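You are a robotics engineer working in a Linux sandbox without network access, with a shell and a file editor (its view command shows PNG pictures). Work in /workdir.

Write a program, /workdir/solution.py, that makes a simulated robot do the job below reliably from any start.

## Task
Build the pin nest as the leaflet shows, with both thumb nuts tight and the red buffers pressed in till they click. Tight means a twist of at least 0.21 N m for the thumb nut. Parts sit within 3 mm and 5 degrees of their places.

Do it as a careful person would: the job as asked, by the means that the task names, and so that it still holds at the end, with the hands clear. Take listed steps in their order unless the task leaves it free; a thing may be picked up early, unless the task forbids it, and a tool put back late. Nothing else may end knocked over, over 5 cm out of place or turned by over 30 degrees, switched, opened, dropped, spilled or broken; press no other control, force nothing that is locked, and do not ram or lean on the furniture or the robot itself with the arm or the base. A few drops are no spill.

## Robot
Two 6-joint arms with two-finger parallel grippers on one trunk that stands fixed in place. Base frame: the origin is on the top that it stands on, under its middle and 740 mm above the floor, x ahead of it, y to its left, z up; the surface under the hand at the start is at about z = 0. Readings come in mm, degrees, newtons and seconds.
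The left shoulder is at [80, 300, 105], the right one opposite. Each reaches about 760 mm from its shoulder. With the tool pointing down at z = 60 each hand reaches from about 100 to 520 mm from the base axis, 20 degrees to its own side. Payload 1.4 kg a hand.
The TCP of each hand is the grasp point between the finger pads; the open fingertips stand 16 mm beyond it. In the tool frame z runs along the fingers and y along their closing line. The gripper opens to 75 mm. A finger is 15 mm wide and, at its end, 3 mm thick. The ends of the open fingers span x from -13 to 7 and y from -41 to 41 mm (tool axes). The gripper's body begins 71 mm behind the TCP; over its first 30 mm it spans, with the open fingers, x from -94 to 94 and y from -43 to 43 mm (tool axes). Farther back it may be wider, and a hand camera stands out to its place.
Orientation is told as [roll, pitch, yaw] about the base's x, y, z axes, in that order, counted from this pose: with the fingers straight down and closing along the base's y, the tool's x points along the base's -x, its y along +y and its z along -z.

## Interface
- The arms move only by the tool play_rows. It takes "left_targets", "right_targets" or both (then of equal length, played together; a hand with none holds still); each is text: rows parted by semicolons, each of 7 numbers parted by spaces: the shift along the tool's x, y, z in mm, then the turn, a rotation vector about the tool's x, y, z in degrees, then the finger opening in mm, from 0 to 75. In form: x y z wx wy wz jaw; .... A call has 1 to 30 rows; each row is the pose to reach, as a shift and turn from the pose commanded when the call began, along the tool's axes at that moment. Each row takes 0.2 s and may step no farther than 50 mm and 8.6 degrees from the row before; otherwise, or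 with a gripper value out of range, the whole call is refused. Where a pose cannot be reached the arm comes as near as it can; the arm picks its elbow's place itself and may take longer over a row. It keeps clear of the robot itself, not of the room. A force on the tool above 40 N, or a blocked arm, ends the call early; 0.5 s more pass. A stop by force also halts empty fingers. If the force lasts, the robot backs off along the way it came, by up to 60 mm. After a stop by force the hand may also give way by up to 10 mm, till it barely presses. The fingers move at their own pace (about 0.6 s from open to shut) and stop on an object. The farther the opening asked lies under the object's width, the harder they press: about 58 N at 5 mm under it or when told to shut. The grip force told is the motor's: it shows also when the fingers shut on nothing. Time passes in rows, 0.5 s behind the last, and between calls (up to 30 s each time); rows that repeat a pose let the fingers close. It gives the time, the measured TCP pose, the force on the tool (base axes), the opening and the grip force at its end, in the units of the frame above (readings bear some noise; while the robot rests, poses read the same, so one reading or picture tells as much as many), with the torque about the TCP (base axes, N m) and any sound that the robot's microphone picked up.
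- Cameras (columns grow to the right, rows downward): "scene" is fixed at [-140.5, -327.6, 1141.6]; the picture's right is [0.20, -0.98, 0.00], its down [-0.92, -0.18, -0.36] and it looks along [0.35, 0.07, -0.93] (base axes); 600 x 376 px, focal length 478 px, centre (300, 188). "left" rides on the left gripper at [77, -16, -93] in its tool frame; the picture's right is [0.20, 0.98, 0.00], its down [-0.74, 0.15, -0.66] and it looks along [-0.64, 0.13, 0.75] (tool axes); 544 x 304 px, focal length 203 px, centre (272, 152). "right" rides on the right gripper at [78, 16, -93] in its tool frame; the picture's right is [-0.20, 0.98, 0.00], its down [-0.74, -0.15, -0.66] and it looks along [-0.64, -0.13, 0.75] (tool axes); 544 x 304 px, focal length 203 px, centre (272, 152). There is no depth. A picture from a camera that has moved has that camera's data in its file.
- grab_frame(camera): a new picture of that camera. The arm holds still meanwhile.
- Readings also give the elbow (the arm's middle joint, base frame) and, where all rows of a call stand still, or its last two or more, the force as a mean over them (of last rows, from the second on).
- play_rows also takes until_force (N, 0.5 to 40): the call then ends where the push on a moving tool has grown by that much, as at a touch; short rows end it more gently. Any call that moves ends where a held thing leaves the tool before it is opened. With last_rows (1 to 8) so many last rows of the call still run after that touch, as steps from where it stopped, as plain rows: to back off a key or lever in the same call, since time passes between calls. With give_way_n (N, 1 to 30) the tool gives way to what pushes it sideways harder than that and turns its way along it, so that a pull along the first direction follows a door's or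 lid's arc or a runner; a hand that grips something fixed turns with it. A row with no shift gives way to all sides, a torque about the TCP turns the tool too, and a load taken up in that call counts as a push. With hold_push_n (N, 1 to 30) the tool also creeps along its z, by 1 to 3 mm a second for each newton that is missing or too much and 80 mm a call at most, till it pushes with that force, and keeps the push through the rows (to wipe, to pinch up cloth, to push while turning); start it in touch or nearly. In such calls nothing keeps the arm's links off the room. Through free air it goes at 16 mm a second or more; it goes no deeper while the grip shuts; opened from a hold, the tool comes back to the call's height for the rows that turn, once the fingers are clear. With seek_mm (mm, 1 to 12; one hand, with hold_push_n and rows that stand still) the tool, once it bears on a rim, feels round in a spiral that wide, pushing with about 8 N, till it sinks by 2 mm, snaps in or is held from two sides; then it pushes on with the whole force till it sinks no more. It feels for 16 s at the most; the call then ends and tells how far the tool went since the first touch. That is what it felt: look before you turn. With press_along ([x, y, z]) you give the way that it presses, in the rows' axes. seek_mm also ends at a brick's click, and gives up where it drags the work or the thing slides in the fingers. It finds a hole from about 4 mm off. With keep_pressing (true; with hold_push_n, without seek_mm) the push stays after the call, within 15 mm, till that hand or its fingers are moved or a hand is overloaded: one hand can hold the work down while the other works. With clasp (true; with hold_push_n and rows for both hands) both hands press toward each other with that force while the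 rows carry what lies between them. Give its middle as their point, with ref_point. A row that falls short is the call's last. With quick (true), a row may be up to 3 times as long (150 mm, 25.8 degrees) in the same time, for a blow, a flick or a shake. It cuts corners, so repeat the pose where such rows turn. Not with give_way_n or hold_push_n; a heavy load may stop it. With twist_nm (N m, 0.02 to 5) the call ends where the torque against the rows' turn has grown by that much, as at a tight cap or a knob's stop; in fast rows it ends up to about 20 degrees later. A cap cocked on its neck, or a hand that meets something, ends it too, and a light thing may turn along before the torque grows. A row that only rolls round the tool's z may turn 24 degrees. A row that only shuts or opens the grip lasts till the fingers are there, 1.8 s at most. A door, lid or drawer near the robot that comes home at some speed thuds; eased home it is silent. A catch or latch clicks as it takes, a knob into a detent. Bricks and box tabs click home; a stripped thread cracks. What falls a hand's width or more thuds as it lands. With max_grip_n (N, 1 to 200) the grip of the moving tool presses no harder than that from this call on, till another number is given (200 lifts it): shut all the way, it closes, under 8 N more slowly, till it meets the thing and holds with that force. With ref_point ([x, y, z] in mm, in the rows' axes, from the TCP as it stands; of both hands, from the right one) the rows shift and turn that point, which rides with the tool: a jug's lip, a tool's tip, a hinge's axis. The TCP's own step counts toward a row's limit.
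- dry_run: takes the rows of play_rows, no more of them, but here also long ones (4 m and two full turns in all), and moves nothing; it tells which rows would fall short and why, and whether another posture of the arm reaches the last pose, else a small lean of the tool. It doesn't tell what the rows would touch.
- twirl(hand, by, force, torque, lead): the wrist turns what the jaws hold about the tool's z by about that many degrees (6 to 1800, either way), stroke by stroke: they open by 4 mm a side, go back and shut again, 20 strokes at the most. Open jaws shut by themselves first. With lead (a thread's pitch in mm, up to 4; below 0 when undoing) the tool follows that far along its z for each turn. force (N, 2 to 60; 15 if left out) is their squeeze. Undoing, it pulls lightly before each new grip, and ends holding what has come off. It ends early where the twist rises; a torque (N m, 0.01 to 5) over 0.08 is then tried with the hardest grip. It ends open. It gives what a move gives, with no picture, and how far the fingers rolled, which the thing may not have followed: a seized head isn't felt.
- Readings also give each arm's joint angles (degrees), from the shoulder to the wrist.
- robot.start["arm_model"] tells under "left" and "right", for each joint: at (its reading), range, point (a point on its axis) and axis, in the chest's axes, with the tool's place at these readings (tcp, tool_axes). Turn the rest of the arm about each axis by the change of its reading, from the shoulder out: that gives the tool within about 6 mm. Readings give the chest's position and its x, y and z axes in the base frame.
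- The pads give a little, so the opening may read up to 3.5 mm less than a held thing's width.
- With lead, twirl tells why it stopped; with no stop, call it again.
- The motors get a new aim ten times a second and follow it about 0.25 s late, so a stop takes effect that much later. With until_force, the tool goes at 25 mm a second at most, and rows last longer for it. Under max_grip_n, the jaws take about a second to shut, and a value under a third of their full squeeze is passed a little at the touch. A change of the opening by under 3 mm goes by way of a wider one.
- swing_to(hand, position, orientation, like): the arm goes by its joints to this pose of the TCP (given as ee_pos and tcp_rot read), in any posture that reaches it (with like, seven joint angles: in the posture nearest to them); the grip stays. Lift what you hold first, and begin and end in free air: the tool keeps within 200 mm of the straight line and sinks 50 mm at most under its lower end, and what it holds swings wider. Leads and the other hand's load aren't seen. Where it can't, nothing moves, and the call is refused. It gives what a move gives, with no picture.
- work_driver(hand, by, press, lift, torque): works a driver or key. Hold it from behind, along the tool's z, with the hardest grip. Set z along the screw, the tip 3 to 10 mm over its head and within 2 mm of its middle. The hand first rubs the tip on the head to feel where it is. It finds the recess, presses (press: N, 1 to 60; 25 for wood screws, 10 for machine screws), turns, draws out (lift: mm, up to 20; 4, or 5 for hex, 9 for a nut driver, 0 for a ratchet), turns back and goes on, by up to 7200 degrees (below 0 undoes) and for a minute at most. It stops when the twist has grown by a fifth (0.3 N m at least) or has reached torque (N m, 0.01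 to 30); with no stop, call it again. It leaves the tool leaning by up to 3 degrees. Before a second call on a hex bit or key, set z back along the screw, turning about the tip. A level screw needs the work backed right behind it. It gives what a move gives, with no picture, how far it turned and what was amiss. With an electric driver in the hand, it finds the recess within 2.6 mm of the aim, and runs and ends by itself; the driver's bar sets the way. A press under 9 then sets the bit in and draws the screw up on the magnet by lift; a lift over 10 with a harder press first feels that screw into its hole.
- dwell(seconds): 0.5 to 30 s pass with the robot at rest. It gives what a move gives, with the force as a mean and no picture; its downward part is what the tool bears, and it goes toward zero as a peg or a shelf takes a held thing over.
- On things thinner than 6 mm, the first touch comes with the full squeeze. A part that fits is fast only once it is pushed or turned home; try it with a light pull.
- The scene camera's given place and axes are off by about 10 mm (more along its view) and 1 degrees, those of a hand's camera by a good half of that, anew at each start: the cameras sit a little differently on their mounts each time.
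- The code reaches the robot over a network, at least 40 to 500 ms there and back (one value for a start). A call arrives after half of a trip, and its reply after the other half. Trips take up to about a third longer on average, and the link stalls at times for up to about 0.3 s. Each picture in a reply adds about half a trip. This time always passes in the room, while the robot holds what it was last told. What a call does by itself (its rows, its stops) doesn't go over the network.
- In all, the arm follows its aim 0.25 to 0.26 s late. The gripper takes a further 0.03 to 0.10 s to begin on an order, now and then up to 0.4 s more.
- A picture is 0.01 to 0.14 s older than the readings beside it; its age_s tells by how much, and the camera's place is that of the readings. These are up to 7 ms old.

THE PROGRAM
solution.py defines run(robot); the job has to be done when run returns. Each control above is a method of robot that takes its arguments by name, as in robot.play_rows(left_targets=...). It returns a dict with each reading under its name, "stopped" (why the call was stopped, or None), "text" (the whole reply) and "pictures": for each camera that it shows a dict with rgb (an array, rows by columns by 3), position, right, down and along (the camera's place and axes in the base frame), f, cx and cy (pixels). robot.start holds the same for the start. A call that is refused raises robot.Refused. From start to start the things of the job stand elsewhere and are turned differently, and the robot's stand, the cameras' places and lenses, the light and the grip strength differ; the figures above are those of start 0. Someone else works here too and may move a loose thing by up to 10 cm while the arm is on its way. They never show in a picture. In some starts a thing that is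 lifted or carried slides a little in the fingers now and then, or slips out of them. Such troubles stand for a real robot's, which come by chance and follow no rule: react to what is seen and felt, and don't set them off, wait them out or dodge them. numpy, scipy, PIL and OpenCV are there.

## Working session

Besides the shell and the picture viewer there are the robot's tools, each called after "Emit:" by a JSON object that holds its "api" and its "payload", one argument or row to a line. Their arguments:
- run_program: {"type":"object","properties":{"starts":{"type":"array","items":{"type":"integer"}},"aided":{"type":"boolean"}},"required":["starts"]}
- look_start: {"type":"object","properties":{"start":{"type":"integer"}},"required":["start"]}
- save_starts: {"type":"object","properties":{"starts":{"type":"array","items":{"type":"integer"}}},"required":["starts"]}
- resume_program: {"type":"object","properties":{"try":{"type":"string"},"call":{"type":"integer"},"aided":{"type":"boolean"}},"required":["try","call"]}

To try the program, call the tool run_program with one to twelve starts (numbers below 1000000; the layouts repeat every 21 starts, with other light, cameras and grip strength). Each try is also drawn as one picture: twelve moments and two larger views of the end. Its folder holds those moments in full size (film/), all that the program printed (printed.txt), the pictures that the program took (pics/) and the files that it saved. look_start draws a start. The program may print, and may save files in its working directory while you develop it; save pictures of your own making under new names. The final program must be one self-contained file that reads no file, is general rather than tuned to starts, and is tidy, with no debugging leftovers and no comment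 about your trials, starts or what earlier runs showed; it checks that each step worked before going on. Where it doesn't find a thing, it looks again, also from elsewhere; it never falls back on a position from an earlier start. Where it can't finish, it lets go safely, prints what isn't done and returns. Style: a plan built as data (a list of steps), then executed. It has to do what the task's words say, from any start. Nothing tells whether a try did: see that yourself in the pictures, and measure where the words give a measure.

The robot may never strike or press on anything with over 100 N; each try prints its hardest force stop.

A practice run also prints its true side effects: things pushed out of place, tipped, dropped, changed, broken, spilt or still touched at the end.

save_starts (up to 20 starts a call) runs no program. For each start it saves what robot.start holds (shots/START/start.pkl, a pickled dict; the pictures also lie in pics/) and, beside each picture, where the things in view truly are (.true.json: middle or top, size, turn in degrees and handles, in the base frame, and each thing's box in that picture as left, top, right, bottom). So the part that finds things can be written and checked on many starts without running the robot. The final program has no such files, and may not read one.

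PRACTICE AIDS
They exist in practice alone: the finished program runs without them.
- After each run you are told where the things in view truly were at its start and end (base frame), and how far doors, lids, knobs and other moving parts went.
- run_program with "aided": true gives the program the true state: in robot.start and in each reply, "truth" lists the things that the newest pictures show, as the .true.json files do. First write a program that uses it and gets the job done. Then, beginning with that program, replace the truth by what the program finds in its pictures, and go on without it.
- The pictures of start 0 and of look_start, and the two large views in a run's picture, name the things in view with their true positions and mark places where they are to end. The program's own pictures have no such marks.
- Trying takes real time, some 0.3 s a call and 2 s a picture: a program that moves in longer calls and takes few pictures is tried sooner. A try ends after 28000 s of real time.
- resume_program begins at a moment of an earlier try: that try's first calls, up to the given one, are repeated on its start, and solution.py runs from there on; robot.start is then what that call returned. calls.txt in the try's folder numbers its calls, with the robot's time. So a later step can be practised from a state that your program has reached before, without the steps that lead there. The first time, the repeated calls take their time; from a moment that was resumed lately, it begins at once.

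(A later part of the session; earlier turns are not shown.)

View /workdir/runs/015_start5/film.png

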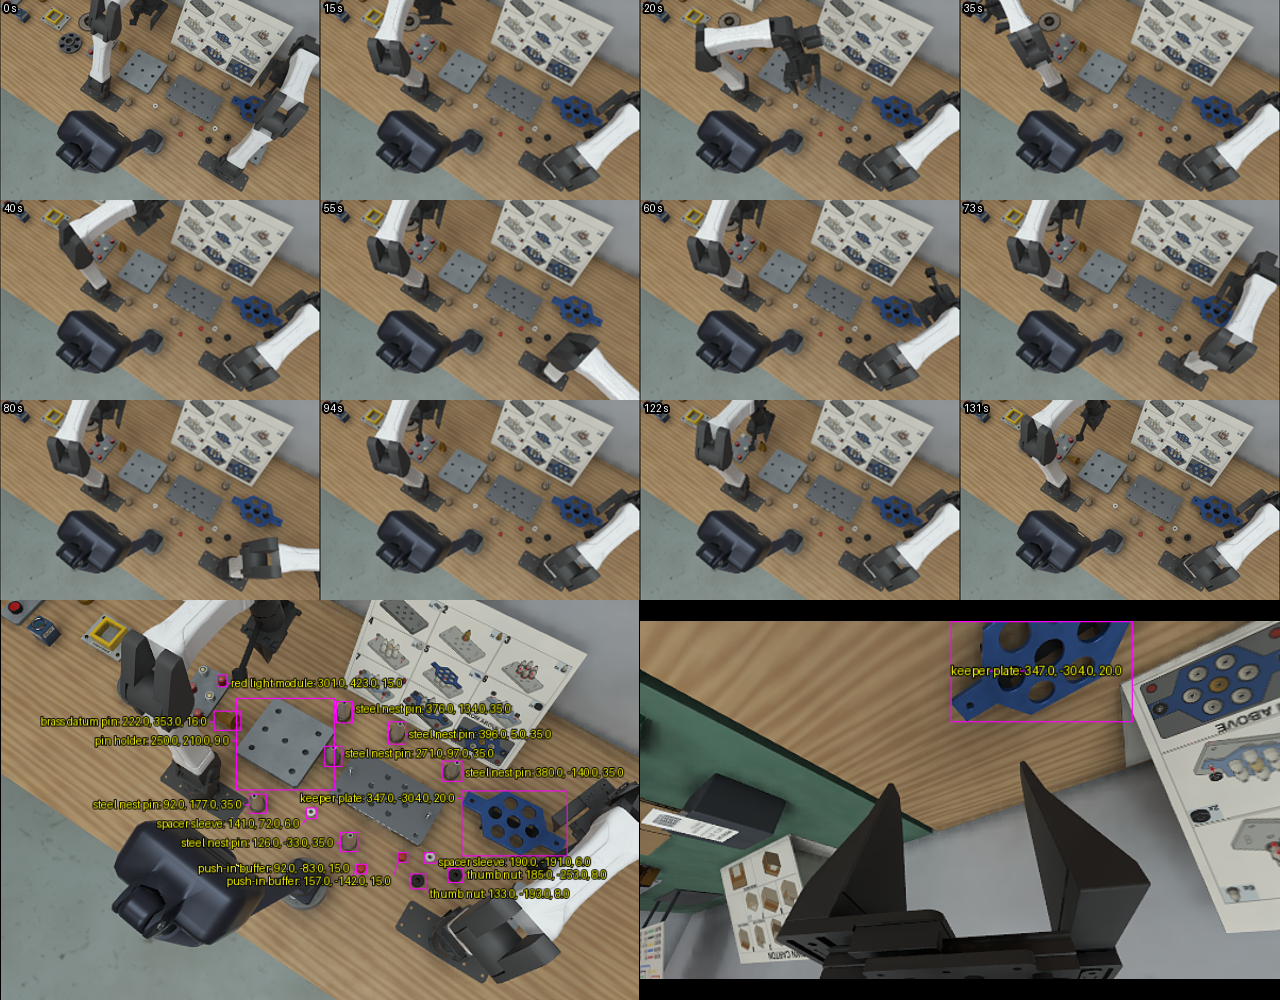

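View /workdir/v/b.png

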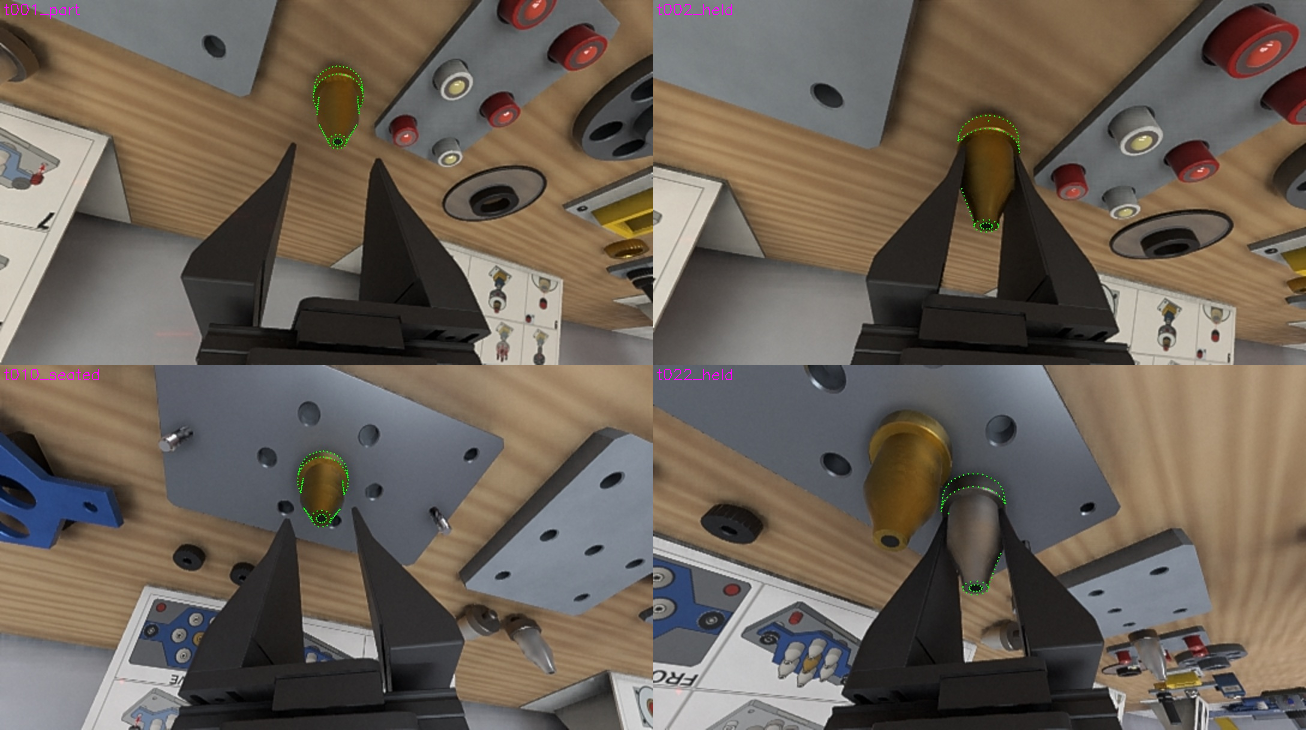

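```bash
cd /workdir && ls && wc -l src/*.py && cat src/a_geometry.py src/b_shapes.py
```

```text
build.py
dev
exp
pics
runs
shots
solution.py
src
start0
v
  180 src/a_geometry.py
  162 src/b_shapes.py
  161 src/c_vision.py
  124 src/d_calibration.py
  257 src/e_finding.py
   79 src/f_scene.py
  217 src/g_hand.py
   95 src/h_planning.py
  233 src/i_job.py
 1508 total
"""Build the pin nest: seven pins, two sleeves, the keeper, two thumb nuts and two buffers.

Lengths are in mm and angles in degrees. A pose is a 4x4 matrix; a step is six numbers,
a shift and a rotation vector, both along the base axes.
"""
import itertools
from collections import namedtuple
from functools import cache, cached_property

import cv2
import numpy as np
from scipy.sparse.csgraph import shortest_path
from scipy.spatial.transform import Rotation

DEG = np.pi / 180
UP = np.array([0.0, 0.0, 1.0])


# ---------------------------------------------------------------- poses

def rot_x(angle):
    c, s = np.cos(angle * DEG), np.sin(angle * DEG)
    return np.array([[1, 0, 0], [0, c, -s], [0, s, c]])


def rot_y(angle):
    c, s = np.cos(angle * DEG), np.sin(angle * DEG)
    return np.array([[c, 0, s], [0, 1, 0], [-s, 0, c]])


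def rot_z(angle):
    c, s = np.cos(angle * DEG), np.sin(angle * DEG)
    return np.array([[c, -s, 0], [s, c, 0], [0, 0, 1]])


def rot_vector(vector):
    return cv2.Rodrigues(np.asarray(vector, float) * DEG)[0]


def pose(place=(0, 0, 0), axes=np.eye(3)):
    result = np.eye(4)
    result[:3, :3], result[:3, 3] = axes, place
    return result


def inverse(frame):
    return pose(-frame[:3, 3] @ frame[:3, :3], frame[:3, :3].T)


def out_of(frame, points):
    return np.asarray(points) @ frame[:3, :3].T + frame[:3, 3]


def into(frame, points):
    return (points - frame[:3, 3]) @ frame[:3, :3]


def nudged(frame, step):
    return pose(frame[:3, 3] + step[:3], rot_vector(step[3:]) @ frame[:3, :3])


def raised(frame, height):
    return pose(frame[:3, 3] + height * UP, frame[:3, :3])


def step_between(start, end):
    turn = Rotation.from_matrix(end[:3, :3] @ start[:3, :3].T).as_rotvec(degrees=True)
    return np.r_[end[:3, 3] - start[:3, 3], turn]


def lever(arm):
    """Matrix that turns a step of a body into the step of a point of it at `arm`."""
    x, y, z = arm * DEG
    result = np.eye(6)
    result[:3, 3:] = [[0, z, -y], [-z, 0, x], [y, -x, 0]]
    return result


def spread(*deviations):
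    return np.diag(np.square(np.array(deviations, float)))


def length(vectors):
    return np.sqrt(np.sum(np.square(vectors), axis=-1))


def unit(vectors):
    return vectors / (length(vectors)[..., None] + 1e-9)


def heading(vector):
    return np.arctan2(vector[1], vector[0]) / DEG


def lean_of(frame):
    return np.arccos(np.clip(frame[2, 2], -1, 1)) / DEG


# ---------------------------------------------------------------- arm kinematics

SIDES = {"left": 1, "right": -1}
JOINT_MIN = np.array([-148.0, -88, 2, -88, 2, -118])
JOINT_MAX = np.array([173.0, 118, 175, 88, 178, 118])
FINGERS_DOWN = np.diag([-1.0, 1, -1])
UPPER_ARM, FOREARM, WRIST_LINK = 264.0, np.array([245.0, 0, 60]), 74.0
WRIST_TO_TCP = np.array([-44, 0, -166.3])


def arm_foot(side):
    return np.array([60.0, 300 * side, 105])


def arm_chain(side, joints):
    """Tool pose, and the shoulder, elbow and two wrist points."""
    axes = rot_z(-side * joints[0])
    shoulder = arm_foot(side) + 20 * axes[:, 0]
    axes = axes @ rot_y(joints[1])
    elbow = shoulder + UPPER_ARM * axes[:, 2]
    axes = axes @ rot_y(joints[2] - 90)
    wrist = elbow + axes @ FOREARM
    axes = axes @ rot_y(joints[3] - 90)
    knuckle = wrist - WRIST_LINK * axes[:, 2]
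    axes = axes @ rot_x(side * (joints[4] - 90)) @ rot_z(side * joints[5])
    return pose(knuckle + axes @ WRIST_TO_TCP, axes @ FINGERS_DOWN), np.array([shoulder, elbow, wrist, knuckle])


def tool_at(side, joints):
    return arm_chain(side, joints)[0]


def joints_for(side, tool):
    """Joint angles for a tool pose, elbow up; NaN where it is out of reach."""
    axes = tool[:3, :3] @ FINGERS_DOWN
    knuckle = tool[:3, 3] - axes @ WRIST_TO_TCP - arm_foot(side)
    swing = heading(knuckle)
    local = rot_z(-swing) @ axes
    sway = np.arcsin(np.clip(-local[1, 2], -1, 1)) / DEG
    pitch = np.arctan2(local[0, 2], local[2, 2])
    roll = np.arctan2(local[1, 0], local[1, 1]) / DEG
    out = np.hypot(knuckle[0], knuckle[1]) - 20 + WRIST_LINK * np.sin(pitch)
    up = knuckle[2] + WRIST_LINK * np.cos(pitch)
    forearm = length(FOREARM)
    cosine = (out ** 2 + up ** 2 - UPPER_ARM ** 2 - forearm ** 2) / (2 * UPPER_ARM * forearm)
    if abs(cosine) > 0.97:
        return np.full(6, np.nan)
    bend = np.arccos(cosine)
    shoulder = (np.arctan2(out, up) - np.arctan2(forearm * np.sin(bend), UPPER_ARM + forearm * cosine)) / DEG
    elbow = (bend + np.arctan2(FOREARM[2], FOREARM[0])) / DEG
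    return np.array([-side * swing, shoulder, elbow, pitch / DEG + 180 - shoulder - elbow, 90 + side * sway, side * roll])


def joint_room(joints):
    """How far the tightest joint is from its limit."""
    return float(np.nan_to_num(np.minimum(joints - JOINT_MIN, JOINT_MAX - joints), nan=-99).min())


def weight_torques(side, joints):
    """Rough torque of the arm's own weight on each joint, in N m."""
    tool, (shoulder, elbow, wrist, knuckle) = arm_chain(side, joints)
    centres = np.array([(shoulder + elbow) / 2, (elbow + wrist) / 2, knuckle, knuckle + 70 * tool[:3, 2]])
    weights = np.array([12.7, 9.8, 8.3, 7.4]) / 1000
    ahead = rot_z(-side * joints[0])[:, 0]
    pitches = [weights[k:] @ (centres[k:] - pivot) @ ahead for k, pivot in enumerate((shoulder, elbow, wrist))]
    sway = weights[3] * 70 * np.sin((90 - joints[4]) * DEG)
    return np.array([0, *pitches, sway, 0])


def tool_pose(place, yaw=0.0, tilt=0.0):
    """Fingers down, then tilted forward about their closing line."""
    return pose(place, rot_z(yaw) @ rot_y(-tilt) @ FINGERS_DOWN)


def tool_reading(reply, name):
    axes = Rotation.from_euler("xyz", reply[name + "_tcp_rot"], degrees=True).as_matrix()
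    return pose(reply[name + "_ee_pos"], axes @ FINGERS_DOWN)


def camera_reading(frame):
    u, _, v = np.linalg.svd(np.array([frame["right"], frame["down"], frame["along"]]).T)
    return pose(frame["position"], u @ v)


# ---------------------------------------------------------------- shapes

def line_points(start, end, spacing):
    """Points along a line, each followed by its direction."""
    start, end = np.array(start, float), np.array(end, float)
    count = max(int(length(end - start) / spacing), 1)
    points = start + np.outer((np.arange(count) + 0.5) / count, end - start)
    return np.hstack([points, np.tile(unit(end - start), (count, 1))])


def ring_points(centre, radius, spacing):
    count = max(int(2 * np.pi * radius / spacing), 12)
    angles = np.arange(count) * 2 * np.pi / count
    c, s, zero = np.cos(angles), np.sin(angles), np.zeros(count)
    return np.stack([radius * c, radius * s, zero, -s, c, zero], 1) + [*centre, 0, 0, 0]


class Section:
    """Signed distance to a flat figure: a polygon with round holes."""
    CELL, BORDER = 0.25, 30

    def __init__(self, polygon, holes=()):
        polygon = np.array(polygon, float)
        self.corner = polygon.min(0) - self.BORDER
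        columns, rows = ((polygon.max(0) + self.BORDER - self.corner) / self.CELL).astype(int)
        solid = np.zeros((rows, columns), np.uint8)
        cv2.fillPoly(solid, [np.int32((polygon - self.corner) / self.CELL)], 1)
        for x, y, radius in holes:
            cv2.circle(solid, np.int32(([x, y] - self.corner) / self.CELL).tolist(), int(radius / self.CELL), 0, -1)
        outside, inside = (cv2.distanceTransform(side, cv2.DIST_L2, 5) for side in (1 - solid, solid))
        self.table = (outside - inside) * self.CELL

    def distance(self, x, y):
        columns = ((x - self.corner[0]) / self.CELL).astype(int).clip(0, self.table.shape[1] - 1)
        rows = ((y - self.corner[1]) / self.CELL).astype(int).clip(0, self.table.shape[0] - 1)
        return self.table[rows, columns]


class Turned:
    """A solid of revolution about z; `profile` runs upward as (radius, z), `rings` are its visible creases."""

    def __init__(self, profile, rings, spacing=2.0):
        self.profile, self.spacing = np.array(profile, float), spacing
        self.section = Section(np.vstack([self.profile, self.profile[::-1] * [-1, 1]]))
        self.rings = np.vstack([ring_points((0, 0, z), radius, spacing) for radius, z in rings])
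        self.radius, self.height = self.profile.max(0)
        self.reach = length(self.profile - [0, self.height / 2]).max() + self.height / 2
        self.skin = np.vstack([ring_points((0, 0, z), radius, 9)[:, :3] for radius, z in profile])

    def distance(self, points):
        return self.section.distance(np.hypot(points[..., 0], points[..., 1]), points[..., 2])

    def edges(self, eye):
        found = [self.rings]
        away, bearing = np.hypot(eye[0], eye[1]) + 1e-6, np.arctan2(eye[1], eye[0])
        for (r0, z0), (r1, z1) in zip(self.profile, self.profile[1:]):
            cosine = (r0 + (r1 - r0) / (z1 - z0) * (eye[2] - z0)) / away if z1 > z0 + 1.5 else 1
            if abs(cosine) < 0.95:
                for angle in bearing + np.arccos(cosine) * np.array([-1, 1]):
                    c, s = np.cos(angle), np.sin(angle)
                    found.append(line_points((r0 * c, r0 * s, z0), (r1 * c, r1 * s, z1), self.spacing))
        return np.vstack(found)


class Plate:
    """A flat plate on z = 0 with an anticlockwise outline and holes given as (x, y, radius)."""

    def __init__(self, outline, holes, height, spacing=4.0):
        self.outline, self.holes, self.height = np.array(outline, float), np.array(holes, float), height
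        self.section = Section(outline, holes)
        self.reach = length(self.outline).max() + height / 2
        sides = zip(self.outline, np.roll(self.outline, -1, 0))
        self.foot = np.vstack([line_points((*a, 0), (*b, 0), spacing) for a, b in sides if length(b - a) > 12])
        rims = [ring_points((x, y, height), radius, spacing) for x, y, radius in holes]
        self.face = np.vstack([self.foot + [0, 0, height, 0, 0, 0], *rims])
        self.skin = (self.face[::3, :3] * [1, 1, 0])

    def distance(self, points):
        above = np.abs(points[..., 2] - self.height / 2) - self.height / 2
        return np.maximum(self.section.distance(points[..., 0], points[..., 1]), above)

    def edges(self, eye):
        sight = unit(eye - self.foot[:, :3])
        facing = sight[:, 0] * self.foot[:, 4] - sight[:, 1] * self.foot[:, 3]
        return np.vstack([self.face, self.foot[facing > 0.3][::2]])


def mirrored(quarter):
    """A whole outline from its corners in the first quadrant."""
    half = [*quarter, *[(-x, y) for x, y in quarter[::-1]]]
    return [*half, *[(-x, -y) for x, y in half]]


def chamfered(half_x, half_y, cut):
    return mirrored([(half_x, half_y - cut), (half_x - cut, half_y)])


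PITCH, STUD_OUT = 41.5, 95.0
PIN_PLACES = [(0.0, 0.0)] + [(PITCH * np.sin(a * DEG), PITCH * np.cos(a * DEG)) for a in range(0, 360, 60)]
STUD_PLACES = [(0.0, -STUD_OUT), (0.0, STUD_OUT)]
BUFFER_PLACES = [(-47.0, -94.0), (-47.0, 94.0)]

BASE = Plate(chamfered(63, 112, 5), [(*p, 6.4) for p in PIN_PLACES] + [(*p, 3.9) for p in BUFFER_PLACES], 18)
HOLDER = Plate(chamfered(82, 82, 5), [(0, 0, 6.4)] + [(x, y, 6.4) for x, y in mirrored([(54, 54)])], 18)
KEEPER = Plate(mirrored([(58, 41.8), (17, 68.2), (17, 111)]),
               [(*p, 14.0) for p in PIN_PLACES] + [(*p, 4.2) for p in STUD_PLACES], 8)
STUD = Turned([(3.3, 0), (3.3, 30)], [(3.2, 30)])
PIN = Turned([(5.8, 0), (5.8, 12), (17.7, 12), (17.7, 23.7), (13.8, 23.7), (13.8, 46.3), (5.0, 70)],
             [(5.8, 0), (17.7, 12), (17.6, 23.2), (5.4, 70), (2.7, 70)], 2.5)
SLEEVE = Turned([(9.9, 0), (9.9, 12)], [(9.9, 0), (9.9, 12), (4.0, 12)])
NUT = Turned([(6, 0), (6, 4.6), (13.7, 4.6), (13.7, 14.3)], [(13.7, 4.6), (13.7, 14.3), (3.8, 14.3)])
BUFFER = Turned([(4.1, 0), (4.1, 11), (9.1, 11), (7.8, 27.8)], [(4.1, 0), (9.1, 11), (7.8, 27.8)])

PLATE_REST = Plate(chamfered(40, 55, 1), [], 15)
MOUNTING_PLATE = Plate(chamfered(37, 101, 3), [], 20)
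ARM_FOOT = Turned([(48, 0), (48, 150)], [(48, 0)])
MAST = Turned([(54, 0), (54, 70), (45, 70), (45, 400)], [(54, 0)])

# The outline of the right hand's fingers as its camera sees them: corners for shut jaws, and the edges between them.
FINGER_CORNERS = np.array([
    [6.7, -2.6, 14.4], [6.5, -7.6, -12.3], [5.9, -23.6, -48.5], [4.9, -24.8, -68.0], [5.3, -0.4, 15.4],
    [-7.0, 0.0, 13.2], [-52.8, -2.9, -38.0], [5.9, 2.5, 15.3], [6.5, 7.1, -12.5], [6.1, 24.8, -54.2],
    [6.4, 24.6, -62.0], [-30.0, 24.1, -62.3], [6.1, 0.0, 14.7], [-4.5, -0.8, 15.3], [-53.3, 2.2, -37.6]])
FINGER_EDGES = [(0, 1), (1, 2), (2, 3), (5, 4), (6, 5), (8, 7), (9, 8), (10, 9), (11, 10), (13, 14)]


def finger_corners(side, jaw):
    corners = FINGER_CORNERS + np.outer([-1] * 7 + [1] * 8, [0, jaw / 2, 0])
    return corners * [1, -side, 1]


class Fingers:
    """The finger outline as a shape; its edges all run with the dark side on the same hand."""
    reach = 0

    def __init__(self, side, jaw):
        corners = finger_corners(side, jaw)
        pairs = [pair[::-side] for pair in FINGER_EDGES]
        self.outline = np.vstack([line_points(*np.linspace(corners[a], corners[b], 11)[[1, -2]], 2) for a, b in pairs])

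    def edges(self, eye):
        return self.outline


class Thing:
    """Something in the room: what it is, its shape and where it is believed to be."""

    def __init__(self, kind, shape, place):
        self.kind, self.shape, self.pose = kind, shape, place

    @property
    def place(self):
        return self.pose[:3, 3]

    @property
    def middle(self):
        return out_of(self.pose, [0, 0, self.shape.height / 2])

    def distance(self, points):
        return self.shape.distance(into(self.pose, points))
```

```bash
cd /workdir && cat src/g_hand.py src/h_planning.py
```

```text
# ---------------------------------------------------------------- moving a hand

FRICTION_LAG = np.array([0.45, 0.95, 0.85, 0.68, 0.78, 0.85])
STIFFNESS = np.array([80, 80, 80, 10, 10, 10]) * DEG
LEAST_MOVE = np.array([0.1, 0.12, 0.12, 0.14, 0.14, 0.3])
WEIGHTS = {PIN: 3.1, KEEPER: 2.0, SLEEVE: 0.2, NUT: 0.2, BUFFER: 0.05}


@cache
def finger_points(jaw):
    points = []
    for z in (16, 12, 8, 4, 0, -6, -12, -20, -28, -38, -50, -62):
        far = np.interp(z, (-62, -38, 13, 16), (-58, -54, -8, -6))
        thickness = np.interp(z, (-52, -12, 16), (25, 7.5, 3))
        for x in np.linspace(far, 6.7, int((6.7 - far) / 6) + 2):
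            outer = 3 + (thickness - 3) * np.interp(x, (far, far / 2), (0.4, 1))
            points += [(x, way * (jaw / 2 + y), z) for way in (-1, 1) for y in (0, outer)]
    return np.array(points)


def body_points(side):
    rails = itertools.product(np.linspace(-92, 6, 8), np.linspace(-48, 48, 8), [-69])
    camera = itertools.product((62, 80, 97), -side * np.array([-4, 16, 36]), (-83, -105, -125))
    barrel = [ring_points((-44, 0, z), 46, 20)[:, :3] for z in (-100, -135, -170, -205)]
    return np.vstack([list(rails), list(camera), *barrel])


class Hand:
    """One arm. Poses given to it and told by it are true ones; it allows for friction and for the arm's errors."""

    def __init__(self, robot, name):
        self.robot, self.name, self.side = robot, name, SIDES[name]
        self.command = tool_reading(robot.start, name)
        self.model = ArmModel(self.side, inverse(self.command) @ camera_reading(robot.start["pictures"][name]))
        self.reply, self.reading, self.play = robot.start, joints_for(self.side, self.command), np.zeros(6)
        self.lags = np.array([-FRICTION_LAG, 0 * FRICTION_LAG, FRICTION_LAG])
        self.jaw, self.held, self.grip = 75.0, None, None
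        self.body = body_points(self.side)

    @property
    def joints(self):
        return self.reading + self.play

    @property
    def tool(self):
        return self.model.tool(self.joints)

    @property
    def opening(self):
        return self.reply[self.name + "_gripper_width"]

    @property
    def force(self):
        return np.array(self.reply[self.name + "_force"])

    def note(self, reply):
        reading = joints_for(self.side, tool_reading(reply, self.name))
        self.play = np.clip(self.play - (reading - self.reading), -BACKLASH, BACKLASH)
        self.reply, self.reading = reply, reading

    def send(self, commands, **options):
        """Play commanded poses as rows; tells why the robot stopped early, if it did."""
        for first in range(0, len(commands), 30):
            batch = commands[first:first + 30]
            steps = [step_between(pose(), inverse(self.command) @ command) for command in batch]
            rows = ";".join(" ".join(f"{value:.3f}" for value in (*step, self.jaw)) for step in steps)
            self.note(self.robot.play_rows(**{self.name + "_targets": rows}, **options))
            if self.reply["stopped"] or "hold_push_n" in options:
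                self.command = tool_reading(self.reply, self.name)
                return self.reply["stopped"]
            self.command = batch[-1]
        return None

    def between(self, start, end, pace):
        """Joint angles from start to end, no more than `pace` mm a row apart."""
        whole = step_between(tool_at(self.side, start), tool_at(self.side, end))
        for count in itertools.count(max(int(length(whole[:3]) / pace), 1)):
            path = np.linspace(start, end, count + 1)
            tools = [tool_at(self.side, joints) for joints in path]
            steps = np.array([step_between(a, b) for a, b in zip(tools, tools[1:])])
            if length(steps[:, :3]).max() <= pace and length(steps[:, 3:]).max() <= min(pace / 2, 7.5):
                return list(path[1:])

    def slopes(self, joints, point):
        """How a point of the hand moves, in mm for a degree of each joint."""
        places = [out_of(self.model.tool(joints + 0.1 * row), point) for row in np.eye(7, 6, -1)]
        return (np.array(places[1:]) - places[0]).T / 0.1

    def strain(self, joints, point, force):
        """How far the joints must be told beyond where they are to push with a force at a point of the hand."""
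        return force @ self.slopes(joints, point) / DEG / 1000 / STIFFNESS

    def aim(self, joints, way):
        """The command that brings the joints to these angles when they come the given way, with their load."""
        edges = np.where(np.abs(way) > LEAST_MOVE, np.sign(way), 0).astype(int) + 1
        aim = joints - self.play * (edges == 1) + self.lags[edges, range(6)]
        if self.held is not None:
            shape = self.held.shape
            aim += self.strain(joints, out_of(self.grip, shape.height / 2 * UP), WEIGHTS[shape] * UP)
        return aim

    def run(self, aims, pace=42, rest=2, **options):
        """Command the joint angles one after the other, and the last for some more rows."""
        path = [joints_for(self.side, self.command)]
        for aim in aims:
            path += self.between(path[-1], aim, pace)
        return self.send([tool_at(self.side, joints) for joints in path[1:] + path[-1:] * rest], **options)

    def follow(self, waypoints, pace=42, rest=2, pause=0, **options):
        """Go through the given joint angles, leading each joint by its friction."""
        aims = [self.aim(end, end - start) for start, end in zip([self.joints, *waypoints], waypoints)]
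        return self.run([aim for aim in aims[:-1] for _ in range(1 + pause)] + aims[-1:], pace, rest, **options)

    def shift(self, step):
        """Turn the joints a little in free air, and learn from it how far each one trails."""
        start, told = self.joints, np.abs(step) > LEAST_MOVE
        self.run([self.aim(start + step, step)], 10)
        short = (start + step - self.joints).clip(-0.6, 0.6) * told
        self.lags[[0, 2]] += np.where([step < 0, step > 0], 0.65, 0.25) * short
        self.lags[1] = (self.lags[0] + self.lags[2]) / 2

    def line_to(self, goal, spacing=12):
        """Joint angles along a straight line of the tool."""
        start, step = self.tool, step_between(self.tool, goal)
        count = int(max(length(step[:3]) / spacing, length(step[3:]) / 4)) + 1
        path = [self.model.joints(nudged(start, step * k / count)) for k in range(1, count + 1)]
        if min(map(joint_room, path)) < 0.5:
            raise Trouble(f"the {self.name} hand cannot go there in a straight line")
        return path

    def slide(self, goal, pace=20, **options):
        return self.follow(self.line_to(goal), pace, **options)

    def settle(self, goal, point, tolerance=1.5, tries=3):
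        """Work the joints out of their friction till a point of the hand is where it should be."""
        wanted = self.model.joints(goal)
        for _ in range(tries):
            print("   settle", out_of(goal, point) - out_of(self.tool, point), wanted - self.joints)
            if length(out_of(goal, point) - out_of(self.tool, point)) < tolerance:
                break
            self.shift(wanted - self.joints)

    def landing(self, point, target):
        """The turns of the shoulder's pitch and of the wrist that take a point of the hand to a target."""
        step = np.zeros(6)
        step[[1, 3, 4]] = np.linalg.solve(self.slopes(self.joints, point)[:, [1, 3, 4]], target - out_of(self.tool, point))
        return step

    def trim(self, point, target, tries=4):
        """Turn the wrist till the shoulder alone would set a point of the hand down on the target."""
        for _ in range(tries):
            step = self.landing(point, target) * [0, 0, 0, 1, 1, 0]
            print("   trim", step[3:5], self.lags[[0, 2], 3:5].T.ravel())
            if np.abs(step).max() < 0.17:
                break
            self.shift(step)

    def land(self, point, target, beyond):
        """Lower a point of the hand onto a target by the shoulder alone, with a wobble that eases it into a hole."""
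        step = self.landing(point, target - beyond * UP) * [0, 1, 0, 0, 0, 0]
        aim = self.aim(self.joints + step, step)
        wobble = [aim + [0, 0, 0, *(size * rot_z(60 * k)[:2, 0]), 0] for k, size in enumerate((0.8, 1, 1.2, 1.3, 1.4, 1.4, 1.2, 1, 0.6, 0))]
        path = self.between(joints_for(self.side, self.command), aim, 5)
        return self.run([*path, aim, *wobble], rest=1)

    def press(self, goal, point, force, pace=8):
        """Go down to a pose in a straight line, then bear down at a point of the hand without bending the wrist."""
        path = self.line_to(goal, 6)
        aims = [self.aim(end, path[-1] - self.joints) for end in path]
        return self.run([*aims, aims[-1] + self.strain(path[-1], point, -force * UP)], pace)

    def set_jaw(self, opening, **options):
        self.jaw = opening
        self.send([self.command], **options)

    def points(self, joints, jaw, load=None):
        """Points on the hand, on its wrist and on what it carries."""
        tool = self.model.tool(joints)
        _, elbow, wrist, knuckle = arm_chain(self.side, joints)[1]
        links = np.linspace(elbow, wrist, 6)[2:, None] + 38 * np.array([[1, 0, 0], [-1, 0, 0], [0, 1, 0], [0, -1, 0], [0, 0, -1]])
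        own = [finger_points(round(jaw)), self.body] + ([] if load is None else [load])
        return np.vstack([out_of(tool, np.vstack(own)), links.reshape(-1, 3)])

    def load(self):
        return None if self.held is None else out_of(self.grip, self.held.shape.skin)

    def grab(self):
        frame = self.robot.grab_frame(camera=self.name)["pictures"][self.name]
        self.reading = joints_for(self.side, camera_reading(frame) @ inverse(self.model.told_mount))
        return frame, self.joints, self.opening

    def look(self):
        frame, joints, jaw = self.grab()
        return View(frame, self.model, joints, jaw)


SURVEY = ([(swing, -12, 98, 76, 66, 90) for swing in (-105, -65, -25, 15, 50)]
          + [(swing, 0, 92, 82, 90, 0) for swing in (55, 0, -55)]
          + [(swing, -5, 90, 81, 115, -90) for swing in (-60, -20, 20, 60)])
PARKED = np.array([-20.0, -12, 98, 76, 90, 0])


def survey(hands):
    for hand in hands:
        hand.follow([np.array([hand.joints[0], -5, 90, 78, 90, 0]), PARKED], rest=0)
    views = []
    for hand in hands:
        shots = []
        for joints in SURVEY:
            hand.follow([np.array(joints, float)])
            shots.append(hand.grab())
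        hand.follow([PARKED], rest=0)
        hand.model.fit_mount([frame for frame, _, _ in shots], hand.opening)
        views += [View(frame, hand.model, joints, jaw) for frame, joints, jaw in shots]
    return views


# ---------------------------------------------------------------- planning

# How a kind of part is held: its width between the pads, the opening to come down with, how far beyond the TCP
# the pads take it, at what height on the part, and how far over that the hand stops to look.
Hold = namedtuple("Hold", "width opening depth height hover")
HOLDS = {
    PIN: Hold(27, 44, 6, 37.5, 58),
    SLEEVE: Hold(20, 36, 11, 8, 35),
    NUT: Hold(28, 42, 11, 9.5, 35),
    BUFFER: Hold(17.5, 34, 8, 20.5, 40),
    KEEPER: Hold(34, 50, 11, 4, 40),
}
TILTS = (0, 10, -10, 20, -20, 30, 38)
TAB_GRIP = 86.0
SAFE_HEIGHT = 84.0
Stance = namedtuple("Stance", "cost tool")


def grip_at(shape, tilt, yaw=0):
    """The pose of a part in the fingers, which come down on it leaning by `tilt`."""
    hold = HOLDS[shape]
    return inverse(tool_pose((0, TAB_GRIP * (shape is KEEPER), hold.height), yaw, tilt) @ pose((0, 0, -hold.depth)))


def grips_for(shape):
    """The ways to hold an upright part, each after how awkward it is."""
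    return [(abs(tilt) / 2, grip_at(shape, tilt, yaw)) for tilt in TILTS for yaw in ((90, -90) if shape is KEEPER else [0])]


def stance_cost(hand, scene, tool, jaw, rise, ignore):
    """How awkward a tool pose and the way up from it are; infinite if they are out of reach or blocked."""
    path = [hand.model.joints(raised(tool, height)) for height in (0, rise)]
    room = min(map(joint_room, path))
    if room < 3:
        return np.inf
    points = hand.points(path[0], jaw)
    gap = scene.clearance(np.vstack([points + height * UP for height in np.arange(0, rise + 1, 12)]), ignore)
    if gap < 1.0 or points[:, 2].min() < 1:
        return np.inf
    joints = path[0]
    return 60 / min(gap, 15) + 40 / min(room, 20) + (joints[5] / 40) ** 2 + ((joints[4] - 90) / 15) ** 2


def best_stance(hand, scene, shape, place, grip, jaw, rise, ignore=()):
    """The least awkward tool pose that has a part at this place, turned any way about its axis, in this grip."""
    if length(place[:3, 3] - arm_foot(hand.side)) > 720:
        return Stance(np.inf, None)
    spins = [0] if lean_of(place) > 20 else (0, 180) if shape is KEEPER else range(0, 360, 15)
    tools = [place @ pose(axes=rot_z(spin)) @ inverse(grip) for spin in spins]
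    return min((Stance(stance_cost(hand, scene, tool, jaw, rise, ignore), tool) for tool in tools), key=lambda s: s.cost)


def cruising(joints):
    return np.array([joints[0], -5, 90, 78, 90, joints[5]])


def find_way(hand, scene, goal, ignore=()):
    """Waypoints in joint angles that take the hand and its load to `goal` clear of everything."""
    ignore, load = (*ignore, hand.held), hand.load()
    jaw = max(hand.jaw, hand.opening)

    def gap(path):
        points = np.vstack([hand.points(joints, jaw, load) for joints in path])
        return min(scene.clearance(points, ignore), points[:, 2].min() + 5), points[:, 2].min()

    def column(end):
        lifts = [hand.model.joints(raised(hand.model.tool(end), height)) for height in (25, 50, 75, 100)]
        return [end, *itertools.takewhile(lambda joints: joint_room(joints) > 2, lifts)]

    ups, downs = column(hand.joints), column(goal)
    highs = [top + share * (cruising(top) - top) for top in (ups[-1], downs[-1]) for share in (0.3, 0.6, 1)]
    highs += [np.r_[top[0], PARKED[1:]] for top in (ups[-1], downs[-1])]
    nodes = [*ups, *highs, *downs[::-1]]
    gaps = [gap([node])[0] for node in nodes]
    costs = np.array([[12 + np.max(np.abs(a - b) * [1, 1, 1, 1, 1, 0.8]) for b in nodes] for a in nodes])
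    checked = set()
    while True:
        previous = shortest_path(costs, indices=0, return_predecessors=True)[1]
        if previous[-1] < 0:
            raise Trouble(f"the {hand.name} hand finds no clear way")
        way = [len(nodes) - 1]
        while way[0] != 0:
            way.insert(0, previous[way[0]])
        legs = [leg for leg in zip(way, way[1:]) if leg not in checked]
        if not legs:
            return [nodes[k] for k in way[1:]]
        for a, b in legs:
            checked.add((a, b))
            least, lowest = gap([nodes[a], *hand.between(nodes[a], nodes[b], 16)])
            if b < len(ups) or a >= len(nodes) - len(downs):
                costs[a, b] *= least > min(gaps[0], gaps[-1], 4) - 1.5
            else:
                costs[a, b] = (costs[a, b] + 25 * max(16 - least, 0) + 4 * max(SAFE_HEIGHT + 6 - lowest, 0)) * (least > 3)
```

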